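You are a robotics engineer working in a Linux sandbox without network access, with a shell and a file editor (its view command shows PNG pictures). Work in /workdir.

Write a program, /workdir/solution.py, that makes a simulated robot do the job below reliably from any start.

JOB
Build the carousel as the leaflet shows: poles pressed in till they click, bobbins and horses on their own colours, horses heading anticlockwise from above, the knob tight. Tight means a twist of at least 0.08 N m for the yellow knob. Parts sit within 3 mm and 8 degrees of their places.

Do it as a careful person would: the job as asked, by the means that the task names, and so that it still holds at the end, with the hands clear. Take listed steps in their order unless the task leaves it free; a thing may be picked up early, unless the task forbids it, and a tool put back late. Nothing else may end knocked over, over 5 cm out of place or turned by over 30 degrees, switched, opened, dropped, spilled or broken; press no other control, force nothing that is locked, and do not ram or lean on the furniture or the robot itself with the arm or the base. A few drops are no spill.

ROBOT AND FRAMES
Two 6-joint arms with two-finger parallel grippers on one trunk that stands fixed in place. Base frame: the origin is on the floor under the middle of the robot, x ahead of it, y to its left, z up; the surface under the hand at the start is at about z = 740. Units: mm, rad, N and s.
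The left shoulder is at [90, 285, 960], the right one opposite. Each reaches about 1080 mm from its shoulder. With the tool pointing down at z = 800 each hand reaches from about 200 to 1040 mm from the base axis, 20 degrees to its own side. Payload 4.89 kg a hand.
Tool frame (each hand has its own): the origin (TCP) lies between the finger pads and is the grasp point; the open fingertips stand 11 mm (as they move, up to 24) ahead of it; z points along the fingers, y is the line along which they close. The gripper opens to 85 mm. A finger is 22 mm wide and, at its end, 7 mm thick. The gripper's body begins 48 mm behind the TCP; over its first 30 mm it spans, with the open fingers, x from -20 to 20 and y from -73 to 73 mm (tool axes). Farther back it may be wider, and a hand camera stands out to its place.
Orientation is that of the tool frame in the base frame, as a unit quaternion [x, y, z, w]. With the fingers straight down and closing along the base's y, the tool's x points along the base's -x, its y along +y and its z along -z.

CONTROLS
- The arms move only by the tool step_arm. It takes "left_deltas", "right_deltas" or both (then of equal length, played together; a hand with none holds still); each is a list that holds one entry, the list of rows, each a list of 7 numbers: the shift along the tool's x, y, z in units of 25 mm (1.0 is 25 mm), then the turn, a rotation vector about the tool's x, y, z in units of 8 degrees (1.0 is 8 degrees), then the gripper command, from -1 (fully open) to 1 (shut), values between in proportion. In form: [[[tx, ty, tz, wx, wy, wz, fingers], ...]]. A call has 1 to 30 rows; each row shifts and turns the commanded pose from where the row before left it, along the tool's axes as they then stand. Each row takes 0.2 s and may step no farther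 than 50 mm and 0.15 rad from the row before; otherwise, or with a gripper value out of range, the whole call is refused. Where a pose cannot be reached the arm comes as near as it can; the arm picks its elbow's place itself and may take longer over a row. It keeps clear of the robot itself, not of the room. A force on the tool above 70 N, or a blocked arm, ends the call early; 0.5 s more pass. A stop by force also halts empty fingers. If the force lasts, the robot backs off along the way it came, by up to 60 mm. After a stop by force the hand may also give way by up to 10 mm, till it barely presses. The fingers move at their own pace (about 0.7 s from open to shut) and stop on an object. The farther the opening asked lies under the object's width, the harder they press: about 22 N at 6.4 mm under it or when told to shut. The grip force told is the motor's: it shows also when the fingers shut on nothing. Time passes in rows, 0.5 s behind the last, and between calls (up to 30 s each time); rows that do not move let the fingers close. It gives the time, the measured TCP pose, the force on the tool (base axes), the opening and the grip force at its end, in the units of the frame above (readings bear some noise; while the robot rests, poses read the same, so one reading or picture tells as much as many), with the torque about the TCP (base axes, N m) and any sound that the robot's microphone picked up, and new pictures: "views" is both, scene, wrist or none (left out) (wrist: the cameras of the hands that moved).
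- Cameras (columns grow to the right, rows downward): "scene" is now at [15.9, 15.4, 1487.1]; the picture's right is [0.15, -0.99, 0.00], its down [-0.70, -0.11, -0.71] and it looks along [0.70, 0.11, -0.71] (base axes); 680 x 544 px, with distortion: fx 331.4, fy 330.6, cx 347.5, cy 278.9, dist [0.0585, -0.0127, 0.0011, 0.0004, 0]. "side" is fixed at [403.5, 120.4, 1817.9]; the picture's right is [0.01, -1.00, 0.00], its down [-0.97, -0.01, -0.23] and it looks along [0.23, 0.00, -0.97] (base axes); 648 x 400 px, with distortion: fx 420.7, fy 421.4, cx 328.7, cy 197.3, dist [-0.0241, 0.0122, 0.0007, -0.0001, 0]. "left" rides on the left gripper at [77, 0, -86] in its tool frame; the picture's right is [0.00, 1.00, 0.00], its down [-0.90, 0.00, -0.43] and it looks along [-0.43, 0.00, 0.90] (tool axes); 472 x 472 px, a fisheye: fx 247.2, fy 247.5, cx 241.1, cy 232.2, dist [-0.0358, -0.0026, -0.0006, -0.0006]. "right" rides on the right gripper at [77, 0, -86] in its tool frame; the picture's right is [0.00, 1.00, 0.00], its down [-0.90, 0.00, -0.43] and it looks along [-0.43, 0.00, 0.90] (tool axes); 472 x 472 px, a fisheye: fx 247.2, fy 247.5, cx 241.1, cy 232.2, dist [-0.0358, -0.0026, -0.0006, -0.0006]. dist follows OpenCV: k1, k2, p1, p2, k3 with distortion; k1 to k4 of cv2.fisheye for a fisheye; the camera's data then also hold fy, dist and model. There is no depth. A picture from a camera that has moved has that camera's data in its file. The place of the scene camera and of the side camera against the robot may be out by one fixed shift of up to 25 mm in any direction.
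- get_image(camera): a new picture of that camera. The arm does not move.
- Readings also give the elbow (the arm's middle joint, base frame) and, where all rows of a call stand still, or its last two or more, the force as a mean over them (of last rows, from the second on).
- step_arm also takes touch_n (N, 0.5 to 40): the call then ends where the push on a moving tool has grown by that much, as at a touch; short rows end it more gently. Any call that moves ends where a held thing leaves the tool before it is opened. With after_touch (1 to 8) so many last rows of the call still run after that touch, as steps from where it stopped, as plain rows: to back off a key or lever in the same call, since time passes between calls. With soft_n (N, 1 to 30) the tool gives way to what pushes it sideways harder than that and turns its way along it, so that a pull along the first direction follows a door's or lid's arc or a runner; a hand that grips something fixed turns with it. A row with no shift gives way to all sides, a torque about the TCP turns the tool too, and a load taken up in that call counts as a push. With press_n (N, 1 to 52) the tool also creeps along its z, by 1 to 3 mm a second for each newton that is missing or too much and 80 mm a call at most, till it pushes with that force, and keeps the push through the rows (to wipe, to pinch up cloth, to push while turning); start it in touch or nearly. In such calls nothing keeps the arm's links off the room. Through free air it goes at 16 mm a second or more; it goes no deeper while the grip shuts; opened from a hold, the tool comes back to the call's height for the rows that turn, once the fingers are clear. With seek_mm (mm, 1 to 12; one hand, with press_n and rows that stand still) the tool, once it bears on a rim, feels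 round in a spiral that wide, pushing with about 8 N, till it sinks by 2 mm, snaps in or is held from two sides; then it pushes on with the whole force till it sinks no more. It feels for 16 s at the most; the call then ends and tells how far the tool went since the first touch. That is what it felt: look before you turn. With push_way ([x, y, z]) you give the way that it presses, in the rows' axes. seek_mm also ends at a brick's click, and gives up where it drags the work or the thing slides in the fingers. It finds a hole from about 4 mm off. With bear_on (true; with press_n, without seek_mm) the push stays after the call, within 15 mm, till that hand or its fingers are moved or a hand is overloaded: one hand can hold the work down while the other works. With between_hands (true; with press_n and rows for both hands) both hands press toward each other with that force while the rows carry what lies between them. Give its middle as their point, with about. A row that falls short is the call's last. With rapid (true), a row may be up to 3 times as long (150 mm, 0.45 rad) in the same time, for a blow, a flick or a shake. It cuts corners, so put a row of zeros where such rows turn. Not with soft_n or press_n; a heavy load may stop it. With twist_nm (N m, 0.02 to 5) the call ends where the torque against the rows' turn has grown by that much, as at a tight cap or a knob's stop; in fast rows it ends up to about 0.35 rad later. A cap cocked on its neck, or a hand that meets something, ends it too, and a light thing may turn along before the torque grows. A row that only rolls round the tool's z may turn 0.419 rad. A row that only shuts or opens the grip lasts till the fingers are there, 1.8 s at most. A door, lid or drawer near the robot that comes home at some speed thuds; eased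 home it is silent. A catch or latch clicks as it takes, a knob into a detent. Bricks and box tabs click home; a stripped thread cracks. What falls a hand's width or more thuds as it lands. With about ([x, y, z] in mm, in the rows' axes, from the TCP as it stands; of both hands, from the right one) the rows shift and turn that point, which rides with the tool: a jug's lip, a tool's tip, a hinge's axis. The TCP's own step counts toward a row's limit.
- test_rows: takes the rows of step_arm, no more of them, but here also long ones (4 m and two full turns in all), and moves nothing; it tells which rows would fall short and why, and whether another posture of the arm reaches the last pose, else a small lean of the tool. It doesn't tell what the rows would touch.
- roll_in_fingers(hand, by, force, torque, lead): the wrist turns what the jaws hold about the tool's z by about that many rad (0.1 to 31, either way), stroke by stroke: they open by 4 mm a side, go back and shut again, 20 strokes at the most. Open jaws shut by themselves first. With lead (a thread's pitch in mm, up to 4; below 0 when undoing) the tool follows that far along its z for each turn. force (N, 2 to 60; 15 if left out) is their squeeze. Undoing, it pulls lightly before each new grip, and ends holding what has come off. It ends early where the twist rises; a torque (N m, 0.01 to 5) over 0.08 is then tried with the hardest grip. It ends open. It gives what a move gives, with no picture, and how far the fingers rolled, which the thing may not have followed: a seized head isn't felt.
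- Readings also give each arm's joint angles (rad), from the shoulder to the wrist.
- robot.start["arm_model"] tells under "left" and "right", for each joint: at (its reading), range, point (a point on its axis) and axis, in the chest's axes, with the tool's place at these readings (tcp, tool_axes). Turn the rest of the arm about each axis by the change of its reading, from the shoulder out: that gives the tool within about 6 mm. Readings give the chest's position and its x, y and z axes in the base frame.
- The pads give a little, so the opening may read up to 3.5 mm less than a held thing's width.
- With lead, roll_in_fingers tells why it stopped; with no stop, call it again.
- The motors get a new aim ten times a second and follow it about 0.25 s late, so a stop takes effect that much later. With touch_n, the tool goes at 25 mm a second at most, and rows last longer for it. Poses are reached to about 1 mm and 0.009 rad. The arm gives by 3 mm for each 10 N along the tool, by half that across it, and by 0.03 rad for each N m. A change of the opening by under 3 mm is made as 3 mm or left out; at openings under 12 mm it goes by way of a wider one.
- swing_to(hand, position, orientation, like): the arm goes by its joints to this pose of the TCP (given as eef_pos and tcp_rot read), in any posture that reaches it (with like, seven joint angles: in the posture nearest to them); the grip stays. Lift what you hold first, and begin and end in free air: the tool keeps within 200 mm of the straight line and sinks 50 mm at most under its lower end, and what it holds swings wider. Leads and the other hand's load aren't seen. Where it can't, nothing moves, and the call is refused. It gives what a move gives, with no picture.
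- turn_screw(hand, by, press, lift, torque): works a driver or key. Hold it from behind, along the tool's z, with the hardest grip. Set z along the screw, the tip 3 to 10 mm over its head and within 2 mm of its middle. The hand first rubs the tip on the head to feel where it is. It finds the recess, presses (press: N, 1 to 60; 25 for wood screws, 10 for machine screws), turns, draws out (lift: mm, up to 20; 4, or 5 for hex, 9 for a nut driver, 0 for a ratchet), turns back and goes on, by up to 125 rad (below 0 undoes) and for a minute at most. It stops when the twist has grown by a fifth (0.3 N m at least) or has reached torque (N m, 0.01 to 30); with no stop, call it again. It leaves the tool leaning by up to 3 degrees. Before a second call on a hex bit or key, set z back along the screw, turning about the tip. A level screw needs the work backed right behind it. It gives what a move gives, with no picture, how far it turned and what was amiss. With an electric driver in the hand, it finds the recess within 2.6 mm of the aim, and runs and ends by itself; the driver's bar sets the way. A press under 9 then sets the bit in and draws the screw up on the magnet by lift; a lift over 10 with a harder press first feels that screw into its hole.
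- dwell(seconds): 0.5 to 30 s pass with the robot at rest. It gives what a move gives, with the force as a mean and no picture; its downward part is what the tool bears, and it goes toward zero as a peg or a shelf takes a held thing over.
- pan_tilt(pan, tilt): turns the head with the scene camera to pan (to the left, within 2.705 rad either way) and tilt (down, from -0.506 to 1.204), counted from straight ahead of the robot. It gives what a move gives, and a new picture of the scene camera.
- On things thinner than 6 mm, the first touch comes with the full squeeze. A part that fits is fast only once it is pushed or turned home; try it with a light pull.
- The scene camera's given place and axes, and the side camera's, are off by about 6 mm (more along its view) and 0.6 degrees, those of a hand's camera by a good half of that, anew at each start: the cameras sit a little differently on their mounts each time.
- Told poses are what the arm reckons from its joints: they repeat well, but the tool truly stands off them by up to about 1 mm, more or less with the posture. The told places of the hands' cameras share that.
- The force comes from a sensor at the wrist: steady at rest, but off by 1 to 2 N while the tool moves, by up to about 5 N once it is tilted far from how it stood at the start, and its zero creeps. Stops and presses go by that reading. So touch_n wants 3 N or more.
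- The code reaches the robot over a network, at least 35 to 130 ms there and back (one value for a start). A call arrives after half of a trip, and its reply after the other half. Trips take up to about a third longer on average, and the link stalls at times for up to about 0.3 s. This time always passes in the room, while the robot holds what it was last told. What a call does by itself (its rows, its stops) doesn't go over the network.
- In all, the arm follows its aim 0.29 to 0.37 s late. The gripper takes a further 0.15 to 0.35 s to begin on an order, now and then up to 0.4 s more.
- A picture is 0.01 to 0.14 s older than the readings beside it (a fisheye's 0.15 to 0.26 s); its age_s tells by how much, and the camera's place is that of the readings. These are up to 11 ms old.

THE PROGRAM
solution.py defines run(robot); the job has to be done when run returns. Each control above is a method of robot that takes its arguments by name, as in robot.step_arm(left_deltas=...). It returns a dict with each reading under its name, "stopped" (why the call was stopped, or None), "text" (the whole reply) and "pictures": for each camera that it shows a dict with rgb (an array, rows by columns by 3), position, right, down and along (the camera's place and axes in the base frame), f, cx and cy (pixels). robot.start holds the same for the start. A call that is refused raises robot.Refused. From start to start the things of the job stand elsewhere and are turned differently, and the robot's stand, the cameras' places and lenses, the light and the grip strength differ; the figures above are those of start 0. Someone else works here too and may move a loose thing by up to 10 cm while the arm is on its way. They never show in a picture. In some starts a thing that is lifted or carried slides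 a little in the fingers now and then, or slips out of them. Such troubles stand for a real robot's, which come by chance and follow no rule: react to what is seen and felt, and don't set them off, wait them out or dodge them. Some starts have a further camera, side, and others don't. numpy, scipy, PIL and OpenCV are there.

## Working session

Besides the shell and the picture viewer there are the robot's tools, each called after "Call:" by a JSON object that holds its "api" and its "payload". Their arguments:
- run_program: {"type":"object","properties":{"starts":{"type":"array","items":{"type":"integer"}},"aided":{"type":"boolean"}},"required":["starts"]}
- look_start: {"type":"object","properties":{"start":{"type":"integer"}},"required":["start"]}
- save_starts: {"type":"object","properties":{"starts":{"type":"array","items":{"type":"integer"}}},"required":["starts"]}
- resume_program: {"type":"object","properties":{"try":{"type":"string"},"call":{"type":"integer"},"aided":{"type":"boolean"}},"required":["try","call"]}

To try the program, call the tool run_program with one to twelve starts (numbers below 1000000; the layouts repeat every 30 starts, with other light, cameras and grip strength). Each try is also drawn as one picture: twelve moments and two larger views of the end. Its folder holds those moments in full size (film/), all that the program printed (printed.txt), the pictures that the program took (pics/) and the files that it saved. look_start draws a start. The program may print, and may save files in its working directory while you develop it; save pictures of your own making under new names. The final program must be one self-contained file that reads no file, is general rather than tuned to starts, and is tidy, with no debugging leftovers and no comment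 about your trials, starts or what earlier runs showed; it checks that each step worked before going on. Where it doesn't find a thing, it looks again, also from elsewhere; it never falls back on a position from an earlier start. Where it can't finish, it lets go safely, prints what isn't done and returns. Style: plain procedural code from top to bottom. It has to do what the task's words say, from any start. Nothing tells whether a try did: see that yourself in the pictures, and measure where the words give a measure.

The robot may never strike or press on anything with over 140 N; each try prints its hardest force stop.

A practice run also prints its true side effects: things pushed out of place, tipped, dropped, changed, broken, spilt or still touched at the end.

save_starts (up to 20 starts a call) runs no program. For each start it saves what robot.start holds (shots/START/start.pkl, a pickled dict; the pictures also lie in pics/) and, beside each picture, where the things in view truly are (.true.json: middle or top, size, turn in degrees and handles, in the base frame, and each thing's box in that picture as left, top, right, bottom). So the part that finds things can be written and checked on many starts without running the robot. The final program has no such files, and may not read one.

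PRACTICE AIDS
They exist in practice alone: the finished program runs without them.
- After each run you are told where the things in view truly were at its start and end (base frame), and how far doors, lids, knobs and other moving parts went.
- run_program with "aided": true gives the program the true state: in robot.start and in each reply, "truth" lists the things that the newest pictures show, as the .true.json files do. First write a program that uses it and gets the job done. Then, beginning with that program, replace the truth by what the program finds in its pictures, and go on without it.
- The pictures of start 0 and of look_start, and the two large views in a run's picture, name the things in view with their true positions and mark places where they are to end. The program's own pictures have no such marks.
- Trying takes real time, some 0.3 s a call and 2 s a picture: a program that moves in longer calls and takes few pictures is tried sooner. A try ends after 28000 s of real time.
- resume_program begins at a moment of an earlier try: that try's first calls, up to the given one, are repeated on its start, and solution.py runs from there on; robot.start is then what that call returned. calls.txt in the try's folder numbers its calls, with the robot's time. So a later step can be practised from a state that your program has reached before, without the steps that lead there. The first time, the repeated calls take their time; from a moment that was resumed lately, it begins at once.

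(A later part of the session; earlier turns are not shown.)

```bash
cd /workdir; cat src/2_vision.py | head -c 29000
```

```text
# ---------------------------------------------------------------- pictures

def eye(picture):
    """The camera's pose: the told one with the correction found for its mount."""
    return picture["told"] @ STATE["mount"][picture["camera"]]


def project(picture, points):
    local = apply(inv(eye(picture)), points)
    x, y, z = local[..., 0], local[..., 1], local[..., 2]
    k = picture["dist"]
    if picture["model"] == "fisheye":
        r = np.hypot(x, y) + 1e-9
        angle = np.minimum(np.arctan2(r, z), 1.5)
        scale = angle * np.polyval([k[3], k[2], k[1], k[0], 1], angle ** 2) / r
        u, v = x * scale, y * scale
    else:
        depth = np.maximum(z, np.hypot(x, y) / 1.6 + 1e-9)
        x, y = x / depth, y / depth
        r2 = x * x + y * y
        scale = np.polyval([k[4], k[1], k[0], 1], r2)
        u = x * scale + 2 * k[2] * x * y + k[3] * (r2 + 2 * x * x)
        v = y * scale + k[2] * (r2 + 2 * y * y) + 2 * k[3] * x * y
    return np.stack([picture["f"] * u + picture["cx"], picture["fy"] * v + picture["cy"]], -1)


def sample(image, pixels):
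    """An image's values at a two-dimensional array of pixel places; zero beyond its border."""
    pixels = pixels.astype(np.float32)
    return cv2.remap(image.astype(np.float32, copy=False), pixels[..., 0], pixels[..., 1], cv2.INTER_LINEAR)


def paint(mask, pixels):
    cv2.fillConvexPoly(mask, cv2.convexHull((pixels * 16).round().astype(np.int32)), 1, shift=4)


def outline_points(piece):
    return np.vstack([piece["corners"], piece["edges"][::1 + len(piece["edges"]) // 80, 0]])


def grown(mask, pixels):
    return cv2.dilate(mask.astype(np.uint8), np.ones((2 * pixels + 1, 2 * pixels + 1), np.uint8)) > 0


def table_grid(height, step=4):
    x, y = np.mgrid[260:1160:step, -780:780:step]
    return np.stack([x, y, np.full(x.shape, TABLE + height)], -1)


def grid_cells(points):
    """Where points lie in the table's grid, as pixel places."""
    return (points[..., 1::-1] - [-780, 260]) / 4


def prepare(camera, raw, blockers):
    """Adds to a picture its camera's pose, the pixels not covered by the hand, and balanced colours."""
    picture = dict(raw, camera=camera, blockers=blockers, told=np.eye(4), silhouettes={})
    axes = np.array([raw["right"], raw["down"], raw["along"]]).T
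    picture["told"][:3] = np.c_[Rotation.from_matrix(axes).as_matrix(), raw["position"]]
    rgb = raw["rgb"].astype(np.float32)
    rows, columns = np.indices(rgb.shape[:2])
    covered = np.ones(rgb.shape[:2], np.uint8)
    covered[1:-1, 1:-1] = 0
    if raw["model"] == "fisheye":
        covered[np.hypot(columns - raw["cx"], rows - raw["cy"]) > 0.98 * raw["f"]] = 1
    picture["lens"] = ~grown(covered, 2)
    for blocker in blockers[:1]:
        for piece in blocker["shape"]["solids"]:
            paint(covered, project(picture, apply(blocker["pose"], outline_points(piece))))
    picture["open"] = ~grown(covered, 2)
    smooth = cv2.GaussianBlur(rgb, (0, 0), 0.7) + 1
    spots = project(picture, table_grid(0, 12)[16:56, 28:-28])
    seen = sample(smooth, spots)[sample(picture["open"], spots) > 0.99]
    tints = seen / seen.mean(1, keepdims=True)
    if camera not in STATE["tint"]:
        tint = np.median(tints, 0)
        for window in (0.1, 0.04):
            tint = np.median(tints[abs(tints - tint).max(1) < window], 0)
        STATE["tint"][camera] = tint
    grey = seen[abs(tints - STATE["tint"][camera]).max(1, initial=0) < 0.05]
    level = np.median(grey) if len(grey) > 30 else np.median(smooth[picture["open"]])
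    picture["hsv"] = cv2.cvtColor(smooth / STATE["tint"][camera] / np.float32(level), cv2.COLOR_RGB2HSV)
    picture["contrast"] = rgb - 0.35 * rgb.mean(2, keepdims=True)
    return picture


def coloured(picture, colour):
    hue, saturation, value = cv2.split(picture["hsv"])
    if colour == "paper":
        return (saturation < 0.16) & (value > 1.12)
    if colour == "white":       # narrow, and brighter than the table round about
        pale = np.float32((saturation < 0.16) & (value > 0.62))
        table = (cv2.blur(value * pale, (45, 45)) + 0.1) / (cv2.blur(pale, (45, 45)) + 0.1)
        broad = cv2.morphologyEx(np.maximum(value * pale, table), cv2.MORPH_OPEN, np.ones((21, 21), np.uint8))
        return value * pale > 1.09 * broad
    if colour == "grey":
        return (saturation < 0.07) & (value > 0.62)
    low, high, least = HUES[colour]
    return ((hue - low) % 360 < high - low) & (saturation > least) & (saturation * value > 0.09)


def hidden(points, viewpoint, things, margin=-0.3):
    """Which points have one of the things, grown by the margin, between them and the viewpoint."""
    result = np.zeros(len(points), bool)
    for thing in things:
        back = inv(thing["pose"])
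        start, ends = apply(back, viewpoint), apply(back, points)
        rays = ends - start
        for piece in thing["shape"]["solids"]:
            along = np.clip(rays @ (piece["centre"] - start) / (rays ** 2).sum(1), 0, 1)
            near = norm(start + along[:, None] * rays - piece["centre"], axis=1) < piece["radius"] + margin + 2
            if near.any():
                normals, offsets = piece["planes"][:, :3], piece["planes"][:, 3] - margin
                a, b = normals @ start + offsets, ends[near] @ normals.T + offsets
                crossing = a / np.where(a == b, 1e-9, a - b)
                enter = np.where(a > 0, np.where(b > 0, 2, crossing), 0).max(1)
                leave = np.where((a <= 0) & (b > 0), crossing, 1).min(1)
                result[near] |= enter < leave
    return result


# ---------------------------------------------------------------- finding things by their colour

def silhouette(picture, thing, colours=None):
    """The pixels that a thing covers with its pieces of these colours, or with all."""
    key = (id(thing["shape"]), thing["pose"].tobytes(), eye(picture).tobytes(), colours)
    if key not in picture["silhouettes"]:
        drawn = np.zeros(picture["open"].shape, np.uint8)
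        for piece in thing["shape"]["solids"]:
            if colours is None or piece["colour"] in colours:
                paint(drawn, project(picture, apply(thing["pose"], outline_points(piece))))
        picture["silhouettes"][key] = np.flatnonzero(drawn)
    return picture["silhouettes"][key]


def colour_views(thing, pictures):
    """For each picture: the pixels of the thing's colour that no other thing accounts for, and the pixels
    in which the thing would show."""
    alike = (thing["colour"],) + ALIKE.get(thing["colour"], ())
    views = []
    for picture in pictures:
        covered, taken = np.zeros((2, *picture["open"].shape), bool)
        for other in standing() + picture["blockers"][1:]:
            if other["shape"] is not thing["shape"]:
                covered.flat[silhouette(picture, other, ("wood", "steel") if other["kind"] == "foot" else None)] = True
                taken.flat[silhouette(picture, other, alike + ("paper",))] = True
        mask = coloured(picture, thing["colour"]) & picture["open"] & ~grown(taken, 2)
        views.append((picture, mask, picture["open"] & ~grown(covered | taken, 2) | mask))
    return views


def overlap(thing, pose, views):
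    """How well the thing at this pose covers the pixels of its colour there, from 0 to 1."""
    pieces = [outline_points(s) for s in thing["shape"]["solids"] if s["colour"] == thing["colour"]]
    points, cuts = apply(pose, np.vstack(pieces)), np.cumsum([len(p) for p in pieces])[:-1]
    both, either = 0, 25
    for picture, mask, usable in views:
        pixels = project(picture, points)
        border = 4 + 0.15 * np.ptp(pixels, axis=0).min()
        low = np.maximum(pixels.min(0) - border, 0).astype(int)
        high = np.minimum(pixels.max(0) + border + 1, mask.shape[::-1]).astype(int)
        if (high > low).all():
            window = np.s_[low[1]:high[1], low[0]:high[0]]
            drawn = np.zeros(mask[window].shape, np.uint8)
            for part in np.split(pixels - low, cuts):
                paint(drawn, part)
            both += np.count_nonzero(drawn & mask[window])
            either += np.count_nonzero(drawn & usable[window] | mask[window])
            either += 0.2 * np.count_nonzero(drawn > usable[window])
    return both / either


def slide_to_best(thing, pose, views, steps):
    """Shifts and turns a pose on the table for as long as the overlap grows."""
    best = overlap(thing, pose, views)
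    degrees_per_mm = 115 / np.ptp(thing["shape"]["corners"], axis=0).max()
    for step in steps:
        for _ in range(12):
            before = best
            for x, y, angle in np.vstack([np.eye(3), -np.eye(3)]) * step:
                pivot = shift(*apply(pose, thing["shape"]["middle"])) @ turn(0, 0, heading(pose @ turn(0, 0, 90)))
                trial = pivot @ shift(x, y, 0) @ turn(0, 0, angle * degrees_per_mm) @ inv(pivot) @ pose
                score = overlap(thing, trial, views)
                if score > best + 1e-3:
                    best, pose = score, trial
            if best == before:
                break
    return best, pose


def mosaic(views, height):
    """The share of the views in which each spot of a level plane shows the colour."""
    grid = table_grid(height)
    hits, seen = 0, 0
    for picture, mask, usable in views:
        spots = project(picture, grid)
        hits, seen = hits + sample(mask, spots), seen + sample(usable, spots)
    return hits / (seen + 0.3)


def find_table(pictures):
    """Marks the spots of the grid that belong to the grey table, and where the far halves of its neighbours begin."""
    grey = mosaic([(p, coloured(p, "grey") & p["open"], p["open"]) for p in pictures], 0) > 0.45
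    grey = cv2.morphologyEx(grey.astype(np.uint8), cv2.MORPH_OPEN, np.ones((7, 7), np.uint8))
    _, labels, stats, _ = cv2.connectedComponentsWithStats(grey)
    large = [i for i in range(1, len(stats)) if stats[i, cv2.CC_STAT_AREA] > 0.2 * stats[1:, cv2.CC_STAT_AREA].max()]
    STATE["table"] = np.zeros_like(grey)
    paint(STATE["table"], np.argwhere(np.isin(labels, large))[:, ::-1])
    spots = table_grid(0)[STATE["table"] > 0]
    half_way = spots[:, 0].min() + 356
    across = spots[spots[:, 0] == half_way, 1]
    STATE["neighbours"] = [shift(half_way, across.max() + 262, TABLE), shift(half_way, across.min() - 262, TABLE)]


def on_table(thing, pose):
    return sample(grown(STATE["table"], 10), grid_cells(apply(pose, [thing["shape"]["corners"]]).clip(max=1150))).all()


def vacant(thing):
    """The spots of the table's grid on which no other thing stands."""
    taken = np.zeros_like(STATE["table"])
    for other in standing(company(thing)):
        paint(taken, grid_cells(apply(other["pose"], other["shape"]["corners"])))
    return STATE["table"] > taken


def elbow_room(thing):
    """For each spot of the table's grid, the room round a thing that stands there."""
    near_edge = grown(np.pad(STATE["table"][1:-1, 1:-1], 1) == 0, 7)
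    size = norm(thing["shape"]["corners"][:, :2], axis=1).max()
    return 4 * cv2.distanceTransform(np.uint8(vacant(thing) & ~near_edge), cv2.DIST_L2, 5) - size


def may_have_fallen(thing):
    return thing["kind"] in SMALL and "hold" in thing


def floor_at(spot, thing):
    """The height of what a thing rests on at a spot: the table, the foot or the turntable."""
    plates = [(the("foot"), 85, 18), (the("turntable"), 98, 12)] if may_have_fallen(thing) else []
    return max([TABLE] + [plate["pose"][2, 3] + height for plate, radius, height in plates
                          if plate["state"] in ("loose", "mounted") and apart(plate["pose"], shift(*spot)) < radius])


def resting(thing, attitude, spot):
    """The pose of a thing that rests in this attitude with its middle over the spot."""
    centre = apply(attitude, thing["shape"]["middle"])
    bottom = apply(attitude, thing["shape"]["corners"])[:, 2].min()
    return shift(spot[0] - centre[0], spot[1] - centre[1], floor_at(spot, thing) - bottom) @ attitude


def attitudes(thing):
    """The ways in which a thing may rest, as far as they look different: a list of the upright ones,
    then a list for each side on which it may lie or slope at which it may lean."""
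    kind = thing["kind"]
    angles = {"horse": range(0, 360, 20), "rack": range(-90, 90, 10), "canopy": range(0, 60, 12),
              "leaflet": range(-40, 41, 10)}.get(kind, [0])
    slopes = [(0, 90 - slope, 0) for slope in (0, 10, 20, 32, 44)]
    sides = {"horse": [(90, 0, 0), (-90, 0, 0), (0, 72, 0)], "knob": [(0, 90, 0), (0, 134, 0)],
             "pole": slopes, "column": slopes, "bobbin": slopes[:1]}.get(kind, [])
    round_about = range(0, 360, 10 if kind == "pole" else 20)
    return [[turn(0, 0, angle) for angle in angles]] + [[turn(0, 0, angle) @ turn(*side) for angle in round_about]
                                                        for side in sides]


def search(thing, pictures, ways):
    """The best overlap and its pose for a thing anywhere on the table, in one of these attitudes."""
    views = colour_views(thing, pictures)
    size = np.ptp(apply(ways[0], thing["shape"]["corners"]), axis=0)
    height = 15 if thing["kind"] == "foot" else size[2] / 2
    heat = cv2.GaussianBlur(mosaic(views, height), (0, 0), np.sqrt(size[0] * size[1]) / 14)
    heat *= STATE["table"] if may_have_fallen(thing) else vacant(thing)
    heat *= cv2.erode(STATE["table"], np.ones((1, 1 + int(size[:2].min() / 6)), np.uint8))
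    grid, least = table_grid(height), 0.3 * heat.max()
    found = [(0.0, thing["pose"])]
    for _ in range(4):
        if heat.max() <= max(least, 0.02):
            break
        spot = grid[np.unravel_index(heat.argmax(), heat.shape)]
        heat[norm(grid - spot, axis=2) < 15 + size[:2].max() / 2] = 0
        starts = [raised(resting(thing, way, spot), SEAT[thing["kind"]] if thing["state"] == "mounted" else 0)
                  for way in ways]
        starts.sort(key=lambda pose: -overlap(thing, pose, views))
        steps = [step for step in (32, 16, 8, 4, 2, 1) if step <= max(4, size[:2].max() / 10)][:4]
        found += [slide_to_best(thing, pose, views, steps) for pose in starts[:1 + len(starts) // 6]]
    return max(found, key=lambda entry: entry[0] * on_table(thing, entry[1]))


def read_sockets(pictures):
    """Finds how the turntable is turned and, the first time, in which order its sockets are coloured."""
    turntable = the("turntable")
    centre = shift(*turntable["pose"][:3, 3])
    band = apply(centre, np.stack([circle(SOCKET_CIRCLE + r, SOCKET_TOP - 3, count=360) for r in range(-10, 11, 2)]))
    shares = dict.fromkeys(BOBBIN_HEIGHT, 0)
    for picture, colour in itertools.product(pictures, shares):
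        hue, saturation, _ = cv2.split(picture["hsv"])
        mask = coloured(picture, colour) & picture["open"] & ((abs(hue - 37) > 8) | (saturation > 0.68))
        shares[colour] += gaussian_filter1d(sample(mask, project(picture, band)).mean(0), 7, mode="wrap")

    def match(order):
        return sum(np.roll(shares[colour], -72 * index) for index, colour in enumerate(order))

    if "sockets" not in turntable:
        order = max(itertools.permutations(shares), key=lambda order: match(order).max())
        turntable.update(sockets=order, shape=turntable_shape(order))
    carry_along(company(turntable), centre @ turn(0, 0, match(turntable["sockets"]).argmax()))


# ---------------------------------------------------------------- measuring things by their edges

def edge_profiles(things, picture, span, focus=None):
    """For the visible edge points, or those near a focus: place, pixels across the edge per mm, whether
    it is a contour, and the picture's edge strength at each half pixel across it."""
    viewpoint = eye(picture)[:3, 3]
    chosen = []
    for thing in things:
        edges = thing["shape"]["edges"] @ thing["pose"][:3, :3].T
        edges[:, 0] += thing["pose"][:3, 3]
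        if focus is not None:
            edges = edges[norm(edges[:, 0] - focus, axis=1) < 22]
        facing = np.einsum("nkj,nj->nk", edges[:, 2:], viewpoint - edges[:, 0]) > 0
        sharp = (edges[:, 2] * edges[:, 3]).sum(1) < 0.3
        contour = facing[:, 0] != facing[:, 1]
        chosen.append((edges[contour | sharp & facing.all(1)], contour[contour | sharp & facing.all(1)]))
    edges, contour = (np.concatenate(column) for column in zip(*chosen))
    points = edges[:, 0]
    if len(points) < 6:
        return None
    pixels = project(picture, points)
    blockers = [b for b in picture["blockers"] if b["shape"] is not things[0]["shape"]]
    keep = sample(picture["lens"], pixels[None])[0] > 0.99
    keep[keep] = ~hidden(points[keep], viewpoint, blockers, 1.5)
    keep[keep] = ~hidden(points[keep], viewpoint, standing(things) + things)
    if keep.sum() < 6:
        return None
    edges, contour, points, pixels = edges[keep], contour[keep], points[keep], pixels[keep]
    slope = np.stack([project(picture, points + 0.1 * axis) - pixels for axis in np.eye(3)], -1) / 0.1
    along = np.einsum("nij,nj->ni", slope, edges[:, 1])
    along /= norm(along, axis=1, keepdims=True) + 1e-9
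    across = along[:, ::-1] * [1, -1]
    across *= np.where(np.einsum("ni,nij,nj->n", across, slope, edges[:, 2] + edges[:, 3]) < 0, -1, 1)[:, None]
    line = pixels[:, None] + across[:, None] * np.arange(-2 * span, 2 * span + 1)[:, None] / 2
    profile = sum(sample(picture["contrast"], line + along[:, None] * side) for side in (-1, 0, 1)) / 3
    strength = 2 * norm(gaussian_filter1d(profile, 1.2, axis=1, order=1, mode="nearest"), axis=2)
    return points, np.einsum("ni,nij->nj", across, slope), contour, strength


def nearest_edges(strength, window):
    """The offset in pixels of the best edge near each profile's middle, and the weight it deserves."""
    offsets = (np.arange(1, strength.shape[1] - 1) - strength.shape[1] // 2) / 2
    before, here, after = strength[:, :-2], strength[:, 1:-1], strength[:, 2:]
    merit = np.where((here > before) & (here >= after), here, 0) * np.exp(-0.5 * np.outer(1 / window, offsets) ** 2)
    rows, best = np.arange(len(strength)), merit.argmax(1)
    a, b, c = before[rows, best], here[rows, best], after[rows, best]
    offset = offsets[best] + np.clip(0.25 * (c - a) / np.maximum(2 * b - a - c, 1e-6), -0.25, 0.25)
    return offset, b ** 2 / (b ** 2 + 5 ** 2) / (1 + (offset / (0.6 * window)) ** 2) ** 2


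def twist_slopes(points, slopes, frame):
    """Pixels across each edge for a shift (mm) and a turn (degrees) in the axes of a frame."""
    arms, local = apply(inv(frame), points), slopes @ frame[:3, :3]
    return np.c_[local, np.radians(np.cross(arms, local))]


def fit(things, pictures, spread, frame=None, focus=None):
    """Moves things as one body till their edges lie on those in the pictures. spread holds the expected
    errors along and about the frame's axes. Returns the share of the edges found in the last picture;
    of a held part, the edges along the fingers count little, since no slide moves them."""
    frame = shift(*middle(things[0])) if frame is None else frame
    spread = np.array(spread, float) + 1e-4
    poses = [thing["pose"] for thing in things]
    chance = np.random.default_rng(0)
    six, share = np.zeros(6), 0.0
    for window in (None, 2.0, 1.4, 1.2):
        seen = [edge_profiles(things, picture, 5 if window else 24, focus) for picture in pictures]
        seen = [entry for entry in seen if entry is not None]
        if not seen:
            return 0.0
        points, slopes, contour, strength = (np.concatenate(column) for column in zip(*seen))
        nearness = np.clip(norm(slopes, axis=1) / 1.4, 1, 2.5)
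        slopes = twist_slopes(points, slopes, frame @ shift(*six[:3]))
        if window is None:
            few = chance.permutation(len(points))[:400]
            merit = strength[few] ** 2 / (strength[few] ** 2 + 8 ** 2)
            for scale in (1.3, 0.5, 0.2):
                trials = np.vstack([six, six + chance.normal(size=(1500, 6)) * spread * scale])
                cells = np.clip((2 * slopes[few] @ trials.T + 48.5).astype(int), 0, 96)
                scores = np.take_along_axis(gaussian_filter1d(merit, 0.5 + scale, axis=1), cells, 1).mean(0)
                six = trials[(scores - 0.004 * ((trials / spread) ** 2).sum(1)).argmax()]
        else:
            offset, weight = nearest_edges(strength, window * nearness)
            last = np.s_[-len(seen[-1][0]):]
            sideways = slopes[last, 1] ** 2 / (slopes[last, :3] ** 2).sum(1)
            share = np.average(weight[last] > 0.15, weights=1.1 - sideways * (things[0]["state"] == "held"))
            weight *= min(1, 40 * len(pictures) / len(weight)) / 0.3 ** 2
            terms, prior = np.c_[slopes, contour], np.r_[spread, 0.7] ** -2
            six = six + np.linalg.solve(terms.T * weight @ terms + np.diag(prior),
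                                        terms.T @ (weight * offset) - prior * np.r_[six, 0])[:6]
        for thing, pose in zip(things, poses):
            thing["pose"] = frame @ twist(six) @ inv(frame) @ pose
    return share


def fit_best(things, pictures, guesses, frame=None):
    """Fits things from several (pose, spread, doubt) and keeps what, less its doubt, matches best."""
    results = []
    for pose, spread, doubt in guesses:
        carry_along(things, pose)
        results.append((fit(things, pictures, spread, frame), doubt, things[0]["pose"]))
    share, _, pose = max(results, key=lambda result: result[0] - result[1])
    carry_along(things, pose)
    return share


def edges_found(thing, pose, pictures):
    """The share of its edges that the pictures show for a thing at about this pose."""
    trial = dict(thing, pose=pose)
    fit([trial], pictures, [2, 2, 1, 2, 2, 4])
    return np.mean([fit([trial], [picture], np.zeros(6)) for picture in pictures])


def calibrate(camera, pictures, things):
    """Finds how a hand's camera sits on its mount, from pictures of the same things from several sides."""
    prior = np.r_[[4, 4, 6, 0.5, 0.5, 0.5, 0.3], [5, 5, 3] * len(things)] ** -2.0
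    total = np.zeros(len(prior))
    for window in (5.0, 4.0, 3.0, 2.5, 2.0, 1.5, 1.2, 1.2):
        matrix, vector = np.diag(prior), -prior * total
        for picture, (index, thing) in itertools.product(pictures, enumerate(things)):
            seen = edge_profiles([thing], picture, 10)
            if seen is not None:
                points, slopes, contour, strength = seen
                offset, weight = nearest_edges(strength, window)
                weight *= min(1, 60 / len(weight)) * np.mean(weight > 0.15) ** 2 / 0.3 ** 2
                terms = np.zeros((len(points), len(prior)))
                terms[:, :7] = np.c_[-twist_slopes(points, slopes, eye(picture)), contour]
                terms[:, 7 + 3 * index:10 + 3 * index] = twist_slopes(points, slopes, thing["pose"])[:, [0, 1, 5]]
                matrix, vector = matrix + terms.T * weight @ terms, vector + terms.T @ (weight * offset)
        change = np.linalg.solve(matrix, vector)
        total += change
        STATE["mount"][camera] = STATE["mount"][camera] @ twist(change[:6])
        for thing, (x, y, angle) in zip(things, change[7:].reshape(-1, 3)):
            carry_along(company(thing), thing["pose"] @ twist([x, y, 0, 0, 0, angle]))
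```

```bash
cd /workdir; cat src/3_motion.py
```

```text
# ---------------------------------------------------------------- reach and clearance

def pointing(angle, tilt=0):
    """The tool pointing down, turned about the vertical, and tilted so that its camera sinks."""
    return turn(0, 0, angle) @ turn(0, 180 - tilt, 0)


def posture(hand, tool):
    """The arm's links and wrist roll for a tool pose, elbow up; None where that is out of reach."""
    side, axis = SIDE[hand], tool[:3, 2]
    base = np.array([60.0, 420.0 * side, 960.0])
    wrist = tool[:3, 3] - 242 * axis
    x, y = (wrist - base)[:2]
    if np.hypot(x, y) < 230 or side * tool[1, 3] < -380:
        return None
    swing = np.arctan2(y, x) + side * np.arcsin(134 / np.hypot(x, y))
    ahead, left = np.array([np.cos(swing), np.sin(swing), 0]), np.array([-np.sin(swing), np.cos(swing), 0])
    if abs(axis @ left) > 0.9 or abs(swing) > 1.6:
        return None
    link = np.cross(axis, left)
    link /= norm(link)
    bend = wrist - 100 * link
    out, up = (bend - base) @ ahead, bend[2] - base[2]
    stretch = np.hypot(out, up)
    if not 200 < stretch < 816:
        return None
    elbow_angle = np.arccos((stretch ** 2 - 425 ** 2 - 392 ** 2) / (2 * 425 * 392))
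    shoulder = np.arctan2(out, up) - np.arctan2(392 * np.sin(elbow_angle), 425 + 392 * np.cos(elbow_angle))
    roll = np.degrees(np.arctan2(link @ tool[:3, 1], -link @ tool[:3, 0]))
    elbow = base + 425 * (np.sin(shoulder) * ahead + [0, 0, np.cos(shoulder)])
    return {"roll": roll, "stretch": stretch, "spare": min(174 - abs(roll), 812 - stretch),
            "links": [(wrist + 45 * axis, wrist - 30 * axis), (wrist, bend - 30 * link),
                      (bend, bend + 157 * side * left), (bend + 127 * side * left, elbow)]}


def obstacles(things):
    return np.vstack([apply(thing["pose"], thing["shape"]["cloud"]) for thing in things] + [np.zeros((0, 3))])


def distance_to(solids, points, limit):
    """The least distance from points to solids, or the limit if that is less."""
    for piece in solids:
        near = points[((points - piece["centre"]) ** 2).sum(1) < (piece["radius"] + max(limit, 0)) ** 2]
        if len(near):
            limit = min(limit, outside(piece, near).min())
    return limit


def clearance(hand, tool, opening, cloud, load=None, limit=15.0):
    """The room between arm, hand and load on one side and the table and a cloud of points on the other.
    load is a thing's shape and the tool's pose in its frame. The ends of the arm's reach count as walls."""
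    arm = posture(hand, tool)
    if arm is None:
        return -99.0
    limit = min(limit, arm["spare"], min(b[2] for _, b in arm["links"]) - 60 - TABLE)
    model = hand_shape(round(opening))
    bodies = [(model["solids"] + model["camera"], tool)]
    if load:
        bodies.append((load[0]["solids"], tool @ inv(load[1])))
    for solids, pose in bodies:
        corners = apply(pose, np.vstack([piece["corners"] for piece in solids]))
        low, high = corners.min(0), corners.max(0)
        near = cloud[cloud[:, 2] > low[2] - 15]
        near = near[((near > low - 15) & (near < high + 15)).all(1)]
        limit = distance_to(solids, apply(inv(pose), near), min(limit, low[2] - TABLE))
    for a, b in arm["links"]:
        near = cloud[cloud[:, 2] > min(a[2], b[2]) - 70] - a
        if len(near):
            along = np.clip(near @ (b - a) / ((b - a) @ (b - a)), 0, 1)
            limit = min(limit, norm(near - along[:, None] * (b - a), axis=1).min() - 55)
    return limit


def between(hand, start, goal, stride, degrees=8):
    """Poses on the straight way to a goal, rolling the way that the wrist's range allows."""
    axis = np.cross(start[:3, 2], goal[:3, 2])
    tilt = axis / (norm(axis) + 1e-12) * np.degrees(np.arctan2(norm(axis), start[:3, 2] @ goal[:3, 2]))
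    roll = heading(inv(turn(*tilt) @ start) @ goal)
    first, last = posture(hand, start), posture(hand, goal)
    if first and last:
        roll += 360 * round((last["roll"] - first["roll"] - roll) / 360)
    way = goal[:3, 3] - start[:3, 3]
    count = int(np.ceil(max(norm(way) / stride, np.hypot(roll, norm(tilt)) / degrees, 1)))
    attitude = shift(*-start[:3, 3]) @ start
    return [shift(*start[:3, 3] + way * s) @ turn(*tilt * s) @ attitude @ turn(0, 0, roll * s)
            for s in np.arange(1, count + 1) / count]


def tracks(hand, start, goal, stride):
    """Ways to a goal as seen from above, the best first: for an empty hand the shortest, for a loaded one
    those over bare table, where a fall does least harm."""
    straight = between(hand, start, goal, 5)
    stops = [start, straight[len(straight) // 3], straight[2 * len(straight) // 3], goal]
    offsets = np.zeros((500, 4, 2))
    offsets[:, 1:3] = np.random.default_rng(0).normal(size=(500, 2, 2)) * np.linspace(0, 180, 500)[:, None, None]
    corners = offsets + [stop[:2, 3] for stop in stops]
    legs, risk = np.diff(corners, axis=1), 0
    if held_by(hand):
        safety = np.clip(elbow_room(held_by(hand)) / (20 + held_by(hand)["shape"]["middle"][2]), 0, 1)
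        spots = corners[:, :3, None] + legs[:, :, None] * np.linspace(0, 1, 25)[:, None]
        risk = 1 - sample(safety, grid_cells(spots).reshape(-1, 25, 2)).mean(1).reshape(-1, 3)
    order = (norm(legs, axis=2) * (1 + 5 * risk)).sum(1).argsort()
    for index in [*order[:2], 0, *order[10::25]]:
        poses = [shift(*offset, 0) @ stop for offset, stop in zip(offsets[index], stops)] if index else [start, goal]
        yield [start] + [pose for a, b in zip(poses, poses[1:]) for pose in between(hand, a, b, stride)]


def route(hand, goal, margin):
    """The poses of a free way to a goal, or None. Going far, an empty hand passes over everything if it
    can, and a load is carried as low as the things on the way allow."""
    start, opening, load = tool_pose(hand), reading(hand, "width"), load_of(hand)
    cloud = obstacles(standing())
    gently = bool(load) and held_by(hand)["kind"] == "pole"     # a pole that falls with any speed rolls far

    def room(pose):
        return clearance(hand, raised(pose, (margin - 7) * gently), opening, cloud, load)

    def free(pose):
        return room(pose) > min(margin, *(at_end - 1.5 + 0.25 * apart(pose, end) for at_end, end in ends))

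    def lowest(pose, height):
        while height < 1200 and not free(raised(pose, height - pose[2, 3])):
            height += 6 if gently else 15
        return height

    ends = [(max(room(end), -20), end) for end in (start, goal)]
    if ends[1][0] < 0:
        return None
    level, far = min(start[2, 3], goal[2, 3]), apart(start, goal) > 150
    stride, cruise = 6 if gently else 15, level
    if far and load:
        cruise = min(level, start[2, 3] - obstacles([held_by(hand)])[:, 2].min() + TABLE + 14 - 6 * gently)
    elif far:
        stride, cruise = 30, max(level, TABLE + AXLE_TOP + 45)
    for track in tracks(hand, start, goal, stride):
        for floor in dict.fromkeys((cruise, level)):
            floors = [min(floor, *(end[2, 3] + 2 * apart(pose, end) for _, end in ends)) for pose in track[1:-1]]
            heights = np.array([start[2, 3], *map(lowest, track[1:-1], floors), goal[2, 3]])
            if floor >= level:
                heights = np.minimum(np.maximum.accumulate(heights), np.maximum.accumulate(heights[::-1])[::-1])
            steps_apart = np.maximum(abs(np.subtract.outer(range(len(track)), range(len(track)))) - 1, 0)
            way = [start]
            for pose, height in zip(track + [goal], np.r_[(heights - 32 * steps_apart).max(1), goal[2, 3]]):
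                way += between(hand, way[-1], raised(pose, height - pose[2, 3]), stride + 15, 8.3)
            if all(map(free, way[2:])):
                return way[1:]
    return None


# ---------------------------------------------------------------- moving and looking

def reading(hand, name):
    return STATE["readings"][f"{hand}_{name}"]


def tool_pose(hand):
    pose = shift(*reading(hand, "eef_pos"))
    pose[:3, :3] = Rotation.from_quat(reading(hand, "tcp_rot")).as_matrix()
    return pose


def held_by(hand):
    return next((thing for thing in THINGS if thing["state"] == "held" and thing["hand"] == hand), None)


def load_of(hand):
    thing = held_by(hand)
    return thing and (thing["shape"], thing["hold"])


def command(control, **arguments):
    """Runs one of the robot's controls and keeps the readings and the held things' poses up to date."""
    robot = STATE["robot"]
    try:
        STATE["readings"] = getattr(robot, control)(**arguments)
    except robot.Refused as refusal:
        raise Setback(f"the robot refused a move: {refusal}") from refusal
    for thing in filter(None, map(held_by, SIDE)):
        thing["pose"] = tool_pose(thing["hand"]) @ inv(thing["hold"])
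    return STATE["readings"]


def check_grip(hand):
    thing = held_by(hand)
    if thing and reading(hand, "width") < thing["width"] - 4:
        thing["state"] = "unseen"
        raise Setback(f"the {thing['name']} slipped out of the fingers")


def play(hand, poses, **options):
    """Takes the tool through poses, one to a row. Returns why it was stopped, or None."""
    fingers = float(np.clip(1 - STATE["opening"][hand] / 42.5, -1, 1))
    steps = [inv(a) @ b for a, b in zip([tool_pose(hand)] + poses, poses)]
    rows = [[*map(float, step[:3, 3] / 25), *map(float, turn_vector(step) / 8), fingers] for step in steps]
    for first in range(0, len(rows), 30):
        stopped = command("step_arm", **{f"{hand}_deltas": [rows[first:first + 30]]}, **options)["stopped"]
        if stopped and held_by(hand):
            feel(hand)
        check_grip(hand)
        if stopped:
            return stopped
    return None


def move(hand, poses):
    """Goes through free air."""
    stopped = play(hand, poses)
    if stopped:
        STATE["knocks"] += 1
        look(hand)
        raise Setback(f"the {hand} arm was stopped: {stopped}")
    if norm((tool_pose(hand) - poses[-1])[:3, 3]) > 15:
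        raise Setback(f"the {hand} arm fell short of its aim")


def travel(hand, goal):
    way = route(hand, goal, 13) or route(hand, goal, 7)
    if way is None:
        raise Setback(f"the {hand} arm has no free way")
    move(hand, way)


def rise(hand, height, stride=12):
    move(hand, between(hand, tool_pose(hand), raised(tool_pose(hand), height), stride))


def settle(hand, goal, point=(0, 0, 0), within=0.45):
    """Corrects the last millimetre, till a point given in the tool frame stands where the goal has it."""
    for attempt in range(4):
        now = tool_pose(hand)
        error = apply(goal, point) - apply(now, point)
        skewed = attempt < 2 and norm(turn_vector(inv(now) @ goal)) > 0.45
        if not skewed and norm(error * [1, 1, 0.4]) < within:
            return
        aim = goal if skewed else shift(*error) @ now
        play(hand, between(hand, now, aim, 5, 2) + [aim])


def lower(hand, depth, stride, touch=5.0):
    """Goes straight down and stops at a touch. Returns whether it got there without one."""
    now = tool_pose(hand)
    return not play(hand, between(hand, now, raised(now, -depth), stride, 8), touch_n=touch)


def set_fingers(hand, opening):
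    if opening != STATE["opening"][hand]:
        STATE["opening"][hand] = opening
        play(hand, [tool_pose(hand)] * 2)


def feel(hand):
    """The force on the tool once it is at rest."""
    command("dwell", seconds=0.5)
    check_grip(hand)
    return np.array(reading(hand, "ft_force"))


def take_picture(hand):
    feel(hand)
    blockers = [{"shape": hand_shape(round(reading(hand, "width"))), "pose": tool_pose(hand)}]
    if held_by(hand):
        blockers.append(dict(held_by(hand)))
    return prepare(hand, STATE["robot"].get_image(camera=hand)["pictures"][hand], blockers)


def park(hand):
    goal = shift(380, 680 * SIDE[hand], 1080) @ pointing(0)
    if norm((tool_pose(hand) - goal)[:3, 3]) > 20:
        travel(hand, goal)


def take_over(hand):
    """Clears the table for one arm by parking the other."""
    park(next(other for other in SIDE if other != hand))
```

```bash
cd /workdir; sed -n 1,350p src/4_skills.py
```

```text
# ---------------------------------------------------------------- keeping track of the table

def landmarks():
    """The things that show by their colour where they, and what moves with them, are."""
    return [t for t in standing() if t["colour"] in HUES and company(t)[0] is t]


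def missing():
    """The things to be looked for, a fallen one first, since it may hide others."""
    return sorted((t for t in THINGS if t["state"] == "unseen" and company(t)[0] is t), key=lambda t: "hold" not in t)


def found_at(thing, pose, pictures):
    group = company(thing)
    if thing["kind"] == "rack" and pose[:2, 0] @ thing["pose"][:2, 0] < 0:
        pose = pose @ turn(0, 0, 180)
    carry_along(group, pose)
    for member in group:
        if member["state"] == "unseen":
            member["state"] = "loose"
    if thing["kind"] == "turntable":
        read_sockets(pictures)


def look(hand):
    """Takes a picture with a hand's camera and makes sure that the things in it are where they were."""
    picture, moved = take_picture(hand), []
    for thing in [] if missing() else landmarks():
        pixels = silhouette(picture, thing, (thing["colour"],))
        in_sight = len(pixels) > 200 and sample(picture["lens"], project(picture, [[middle(thing)]])).all()
        views = colour_views(thing, [picture]) if in_sight else None
        if views and views[0][2].flat[pixels].sum() > max(200, 0.4 * len(pixels)):
            before, match = middle(thing), overlap(thing, thing["pose"], views)
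            score, pose = search(thing, [picture], attitudes(thing)[0]) if match < 0.5 else (0, thing["pose"])
            if score > max(0.55, match + 0.3) and 15 < norm(apply(pose, thing["shape"]["middle"]) - before) < 150:
                found_at(thing, pose, [picture])
                moved.append(thing["name"])
            elif match < 0.12 and thing["state"] == "loose":
                thing["state"] = "unseen"
                moved.append(thing["name"])
    if moved:
        raise Setback("not where it was: " + ", ".join(moved))
    return picture


def go_and_look(hand, tool, target, aside=0):
    """Looks at a target from near a tool pose: from straight above it, or so far aside, where that is possible."""
    cloud, load, opening = obstacles(standing()), load_of(hand), reading(hand, "width")
    over = shift(*(target + aside * tool[:3, 0] - apply(tool, CAMERA)) * [1, 1, 0]) @ tool
    offsets = np.array(list(itertools.product(range(-300, 301, 30), range(-300, 301, 30), range(0, 241, 30))))
    sights = apply(inv(over), target - offsets) - CAMERA
    off_axis = np.degrees(np.arccos(sights @ CAMERA_AXIS / norm(sights, axis=1)))
    detour = norm((offsets + over[:3, 3] - tool[:3, 3])[:, :2], axis=1)
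    for offset in offsets[np.argsort(norm(offsets, axis=1) + 0.4 * detour + 8 * np.maximum(off_axis - 35, 0))]:
        view = shift(*offset) @ over
        blockers = [{"shape": hand_shape(round(opening)), "pose": view}]
        blockers += [{"shape": load[0], "pose": view @ inv(load[1])}] if load else []
        if (clearance(hand, view, opening, cloud, load) >= 14
                and not hidden(np.array([target]), apply(view, CAMERA), blockers, 6)[0]):
            travel(hand, view)
            return look(hand)
    raise Setback(f"the {hand} hand finds no place to look from")


def look_round(hand, target, height):
    """Pictures of a target from three sides, with the tool at least so high above it."""
    take_over(hand)
    if held_by(hand):
        return [go_and_look(hand, tool_pose(hand), target, aside) for aside in (0, -70)]
    set_fingers(hand, 85)
    ahead = np.degrees(np.arctan2(target[1] - 300 * SIDE[hand], target[0]))
    return [go_and_look(hand, shift(*target) @ raised(pointing(ahead + angle), height), target, 55)
            for angle in (-120, 0, 120)]


def overview(forward):
    """Pictures of the whole table from above everything that stands on it."""
    for hand in SIDE:
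        park(hand)
    pictures = [prepare("scene", command("pan_tilt", pan=0.0, tilt=0.8)["pictures"]["scene"], [])]
    for hand, side in SIDE.items():
        take_over(hand)
        set_fingers(hand, 85)
        for x, y, angle in ((680, 450, -80), (500, 320, 0), (740, 300, 0), (640, 60, 70)):
            attitude = pointing(angle * side)
            travel(hand, shift(*[x + forward, y * side, 1140] - apply(attitude, CAMERA)) @ attitude)
            pictures.append(take_picture(hand))
    return pictures


def survey():
    """Finds the things on the table, then how the hands' cameras sit on their mounts, then the things anew."""
    pictures = STATE["overview"] = overview(0)
    find_table(pictures)
    for cameras in (SIDE, ()):
        list_things()
        for thing in missing():
            score, pose = search(thing, pictures, attitudes(thing)[0])
            if score > 0.36:
                found_at(thing, pose, pictures)
        for hand in cameras:
            calibrate(hand, [p for p in pictures if p["camera"] == hand], [t for t in landmarks() if t["kind"] != "rack"])


def calibrate_closely(hand):
    """Refines a camera's mount with near views of a horse from three sides."""
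    tall = obstacles(standing())
    tall = tall[tall[:, 2] > TABLE + 70]
    home = np.array([600, 150 * SIDE[hand], TABLE])
    spots = [middle(thing) for thing in landmarks() if thing["kind"] in ("horse", "bobbin", "turntable", "canopy")]
    spot = max(spots, key=lambda s: min(norm((tall - s)[:, :2], axis=1).min(initial=150), 150) - 0.3 * norm(s - home))
    pictures = look_round(hand, spot, 85) + [p for p in STATE["overview"] if p["camera"] == hand]
    calibrate(hand, pictures, [t for t in landmarks() if t["kind"] != "rack" and lean(t["pose"]) < 5])


def recognise(thing, pictures):
    """The best match and its pose for a thing that may stand, lie, or have slid into its seat."""
    options = [search(thing, pictures, ways) for ways in attitudes(thing)]
    if "hold" in thing:
        seat = seat_of(thing)[0]
        options.append((overlap(thing, seat, colour_views(thing, pictures)) + 0.1, seat))
    if thing["kind"] in SMALL:
        options = [((score + 2 * edges_found(thing, pose, pictures)) / 3, pose) for score, pose in options]
    return max(options, key=lambda option: option[0])


def find_again(thing):
    """Looks for a thing where it last was, then all over the table, and measures how it rests."""
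    loaded = next(filter(held_by, SIDE), None)

    def look_at(pose, height):
        spot = np.clip(apply(pose, thing["shape"]["middle"]), [0, -700, TABLE + 15], [950, 700, TABLE + 15])
        return look_round(loaded or ("left" if spot[1] > 0 else "right"), spot, height)

    for forward in [None] * int(thing["pose"][0, 3] > 0) + [-70, 25] * (not loaded):
        score, pose = recognise(thing, look_at(thing["pose"], 220) if forward is None else overview(forward))
        if score > 0.25:
            top = apply(pose, thing["shape"]["corners"])[:, 2].max() - TABLE
            pictures = look_at(pose, top + 65 if thing["kind"] in SMALL else 260)
            score, pose = recognise(thing, pictures)
            if score > 0.52:
                break
    else:
        raise Setback(f"the {thing['name']} is nowhere to be seen")
    if "hold" in thing and np.array_equal(pose, seat_of(thing)[0]):
        thing.update(state="mounted", pose=pose)
        return found_at(thing, pose, pictures) if thing["kind"] == "turntable" else None
    found_at(thing, pose, pictures)
    flat = abs(wrap(4 * lean(pose))) < 4
    guesses = [(thing["pose"], [2, 2, 0, 0, 0, 4], 0), (thing["pose"], [3, 3, 4, 4, 4, 4], 0.2 * flat)]
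    fit_best(company(thing), pictures, guesses[:1 + ("hold" in thing)])


def locate(thing, pictures):
    """Measures anew where a loose thing is."""
    group, before = company(thing), thing["pose"]
    lead, poses = group[0], [group[0]["pose"]]
    if len(pictures) == 1:
        poses.append(slide_to_best(lead, lead["pose"], colour_views(lead, pictures), (8, 4, 2))[1])
    if fit_best(group, pictures, [(pose, [2, 2, 0.3, 0, 0, 3], 0) for pose in poses]) < 0.45:
        carry_along(group, poses[0])
        lead["state"] = "unseen"
        raise Setback(f"the {lead['name']} does not stand as it did")
    if "slot" in thing:
        fit([thing], pictures, [0.5, 0.5, 0, 0.4, 0.4, 0], thing["pose"])
    if apart(before, thing["pose"]) > 8:
        raise Setback(f"the {thing['name']} is not quite where it was")


def check_hold(thing, picture):
    """Measures how a part lies in the fingers. Returns whether it has stayed there without sliding or swinging."""
    tool, before = tool_pose(thing["hand"]), thing["pose"]
    pads = tool @ shift(0, 0, 12)
    guesses = [(before, [0.7, 0.6, 0.5, 0.2, 0.5, 0.4], 0)]
    if fit_best([thing], [picture], guesses, pads) < 0.75:
        for angle, drop in itertools.product(range(-36, 37, 6), (0, 6, 12)):
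            slid = pads @ turn(0, angle, 0) @ inv(pads) @ raised(before, -drop)
            guesses.append((slid, [2, 0.6, 3, 0.2, 3, 0.4], 0.22 + abs(angle) / 300))
        fit_best([thing], [picture], guesses, pads)
    thing["hold"] = inv(thing["pose"]) @ tool
    picture["blockers"][1] = dict(thing)
    change = inv(before) @ thing["pose"]
    return norm(change[:3, 3]) < 3 and lean(change) < 3


def measure_carousel(pictures):
    parts = carousel()
    turning = len(parts) > 1
    carry_along(parts, raised(parts[0]["pose"], TABLE - the("foot")["pose"][2, 3]))
    if fit(parts, pictures, [2, 2, 0.7, 0, 0, 4 * turning], parts[0]["pose"]) < 0.5:
        score, pose = search(parts[0], pictures[-1:], attitudes(parts[0])[0])
        if score > 0.4:
            found_at(parts[0], pose, pictures[-1:])
        raise Setback("the carousel does not stand as it did")


# ---------------------------------------------------------------- choosing grips and placings

def seat_of(thing):
    """The pose in which a part belongs, and the height over it at which it meets its shaft or hole."""
    kind = thing["kind"]
    if kind in SEAT:
        return raised(upright(the("foot")["pose"]), SEAT[kind]), AXLE_TOP - SEAT[kind]
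    turntable = the("turntable")
    index = thing["socket"] if kind == "pole" else turntable["sockets"].index(thing["colour"])
    socket = upright(turntable["pose"]) @ socket_place(index) @ turn(0, 0, 90)
    if kind == "pole":
        return raised(socket, POLE_SEAT), SOCKET_TOP - POLE_SEAT
    rests_on = SOCKET_TOP + BOBBIN_HEIGHT[thing["colour"]] * (kind == "horse")
    return raised(socket, rests_on - mouth(thing)[2]), POLE_SEAT + POLE_LENGTH - rests_on


def mouth(thing):
    """The point of a part that meets its shaft or hole first."""
    return np.array([0, 0, BELLY if thing["kind"] == "horse" else 0])


def hover_height(thing):
    return seat_of(thing)[1] + mouth(thing)[2] + (15 if thing["kind"] == "pole" else 10)


def in_the_way(thing):
    """The loose things that reach into a part's seat."""
    back = inv(seat_of(thing)[0])
    return [other for other in standing([thing]) if other["state"] == "loose" and other["kind"] in SMALL
            and distance_to(thing["shape"]["solids"], apply(back, obstacles([other])), 5) < 5]


def hold_on(thing, angle, tilt):
    """The width gripped, and the tool's pose in the frame of the thing."""
    top = thing["shape"]["corners"][:, 2].max()
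    if not on_its_side(thing):
        width, height, depth = {"turntable": (38, 31.5, 12), "column": (36, 98, 12), "pole": (12, 110, 16),
                                "bobbin": (22, top - 3.5, 10), "horse": (20, 30, 10),
                                "canopy": (34, 45 + tilt / 8, 12), "knob": (30, 13, 7)}[thing["kind"]]
    else:
        width, height, radius = {"column": (36, 60, 18), "pole": (12, 100, 6), "bobbin": (22, top - 7, 11),
                                 "horse": (58, 20, 10), "knob": (30, 14, 15)}[thing["kind"]]
        depth = min(8, (radius - 2 - 11 * np.cos(np.radians(tilt))) / np.sin(np.radians(abs(tilt))),
                    (height - 3 - 11 * np.sin(np.radians(abs(tilt)))) / np.cos(np.radians(tilt)))
    return width, shift(0, 0, height) @ pointing(angle, tilt) @ shift(0, 0, depth - fingertip(width))


def grip_families(thing):
    """(pose, tilt, angles): the grips of one family differ only by the part's symmetry."""
    kind, pose = thing["kind"], thing["pose"]
    if on_its_side(thing):
        poses = [pose] + [upended(thing)] * (kind in ("column", "pole", "bobbin"))
        return [(way, tilt, [np.degrees(np.arctan2(way[2, 1], way[2, 0])) + 180 * (tilt > 0)])
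                for way in poses for tilt in ((-55, -65, 55) if kind == "horse" else (45, -45, -60, -70, -86))]
    if kind == "horse":
        tilts = (0, 15, -15, 28, -28) + (50, -50) * bool(lean(pose) > 45)
        return [(pose, tilt, [angle]) for tilt in tilts for angle in (0, 180)]
    tilts = {"turntable": (41, -53), "pole": (0, 20, -20)}.get(kind, (0, 20, 40))
    return [(pose, tilt, range(0, 360, 15)) for tilt in tilts]


def best_grip(thing, hand, pose, tilt, angles):
    """The best of a family of grips that the hand can reach and has room for, or None."""
    cloud = obstacles(standing([thing]))
    if thing["kind"] == "turntable":
        cloud = np.vstack([cloud] + [apply(pose, s["corners"]) for s in thing["shape"]["solids"][2:]])
    beside = cloud[cloud[:, 2] > floor_at(middle(thing), thing) + 1] + [0, 0, 15]
    options = []
    for angle in angles:
        width, hold = hold_on(thing, angle, tilt)
        tool = pose @ hold
        arm = posture(hand, raised(tool, 60))
        if arm and arm["spare"] > 14 and clearance(hand, tool, width, cloud) > 1:
            for gap in (20, 9):
                room = min(clearance(hand, raised(tool, h), width + gap, beside) for h in (15, 35, 55, 80, 120))
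                if room > gap / 5:
                    merit = room + gap / 2 - 10 - abs(arm["roll"]) / 60 - max(0, arm["stretch"] - 740) / 10
                    merit -= abs(tilt) / 4 + 8 * (thing["kind"] == "horse" and angle == 180)    # head hides bore
                    options.append({"merit": merit, "hand": hand, "pose": pose, "hold": hold,
                                    "width": width, "gap": gap})
                    break
    return max(options, key=lambda option: option["merit"], default=None)


def choose_placing(thing, hand, hold, width):
    """The best (merit, turn on the seat, height left to slide) for putting a part on from a hold, or None."""
    kind = thing["kind"]
    if kind == "knob" and lean(hold) < 175 or kind == "horse" and width > 30 or in_the_way(thing):
        return None
    (seat, entry), hover = seat_of(thing), hover_height(thing)
    cloud = obstacles(standing([thing]))
    wanted = -160 if kind == "knob" else (posture(hand, thing["pose"] @ hold) or {"roll": 0})["roll"]
    ahead = (seat - thing["pose"])[:2, 3] / (apart(seat, thing["pose"]) + 1)
    options = []
    for angle in [0] if kind == "horse" else range(0, 360, 20):
        tool = seat @ turn(0, 0, angle) @ hold
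        arm = posture(hand, raised(tool, hover + 10))
        if arm is None or arm["spare"] < (8 if thing["state"] == "held" else 14):
            continue
        least = 1.5 if thing["state"] == "held" else 3
        left = next((h for h in ([-8] if kind == "pole" else range(0, int(max(1, min(entry - 30, 46))), 3))
                     if clearance(hand, raised(tool, h), width + 8, cloud) > least + 2), None)
        if left is not None:
            rooms = [clearance(hand, raised(tool, h), width + 8, cloud) for h in np.linspace(left + 6, hover, 8)]
            if min(rooms) > least:
                merit = min(*rooms, 10) + 0.5 * rooms[-1] - 0.3 * max(left, 0) - max(0, arm["stretch"] - 760) / 10
                merit += 3 * (kind not in SMALL) * tool[:2, 0] @ ahead      # the camera sees past a large part
                options.append((merit - abs(arm["roll"] - wanted) / 60, angle, max(left, 0)))
    return max(options, default=None)


def choose_grip(thing, to_mount):
    """The best grip on a part; with to_mount, the best from which it can also be put on. None if there is none."""
    best = None
    for family, hand in itertools.product(grip_families(thing), SIDE):
        grip = best_grip(thing, hand, *family)
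        if grip and to_mount and (best is None or grip["merit"] + 17.5 + 3 * (thing["kind"] not in SMALL) > best["merit"]):
            placing = choose_placing(thing, hand, grip["hold"], grip["width"])
            grip = placing and dict(grip, merit=grip["merit"] + placing[0])
        elif to_mount:
            continue
        if grip and (best is None or grip["merit"] > best["merit"]):
            best = grip
    return best


# ---------------------------------------------------------------- taking a part and setting it down

def pick(thing, grip):
    """Looks at a part from above and again from close by, grips it and lifts it."""
    hand, hold, width = grip["hand"], grip["hold"], grip["width"]
    thing["pose"] = grip["pose"]
    take_over(hand)
    set_fingers(hand, width + grip["gap"])
    pictures = [go_and_look(hand, raised(thing["pose"] @ hold, 60), middle(thing))]
    locate(thing, pictures)
    travel(hand, raised(thing["pose"] @ hold, 32))
    locate(thing, pictures + [look(hand)])
    tool = thing["pose"] @ hold
    settle(hand, raised(tool, 25), (0, 0, 12), 1.0)
    try:
        if not lower(hand, tool_pose(hand)[2, 3] - tool[2, 3], 4, 5) and tool_pose(hand)[2, 3] > tool[2, 3] + 2:
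            raise Setback(f"the fingers met something on the way to the {thing['name']}")
        settle(hand, tool, (0, 0, 12), 0.7)
        set_fingers(hand, max(width - 14, 1))
        feel(hand)
        if not -0.15 * width - 1 < reading(hand, "width") - width < 3:
            raise Setback(f"the fingers did not close on the {thing['name']}")
    except Setback:
        set_fingers(hand, width + grip["gap"])
        rise(hand, 40)
        company(thing)[0]["state"] = "unseen"
```

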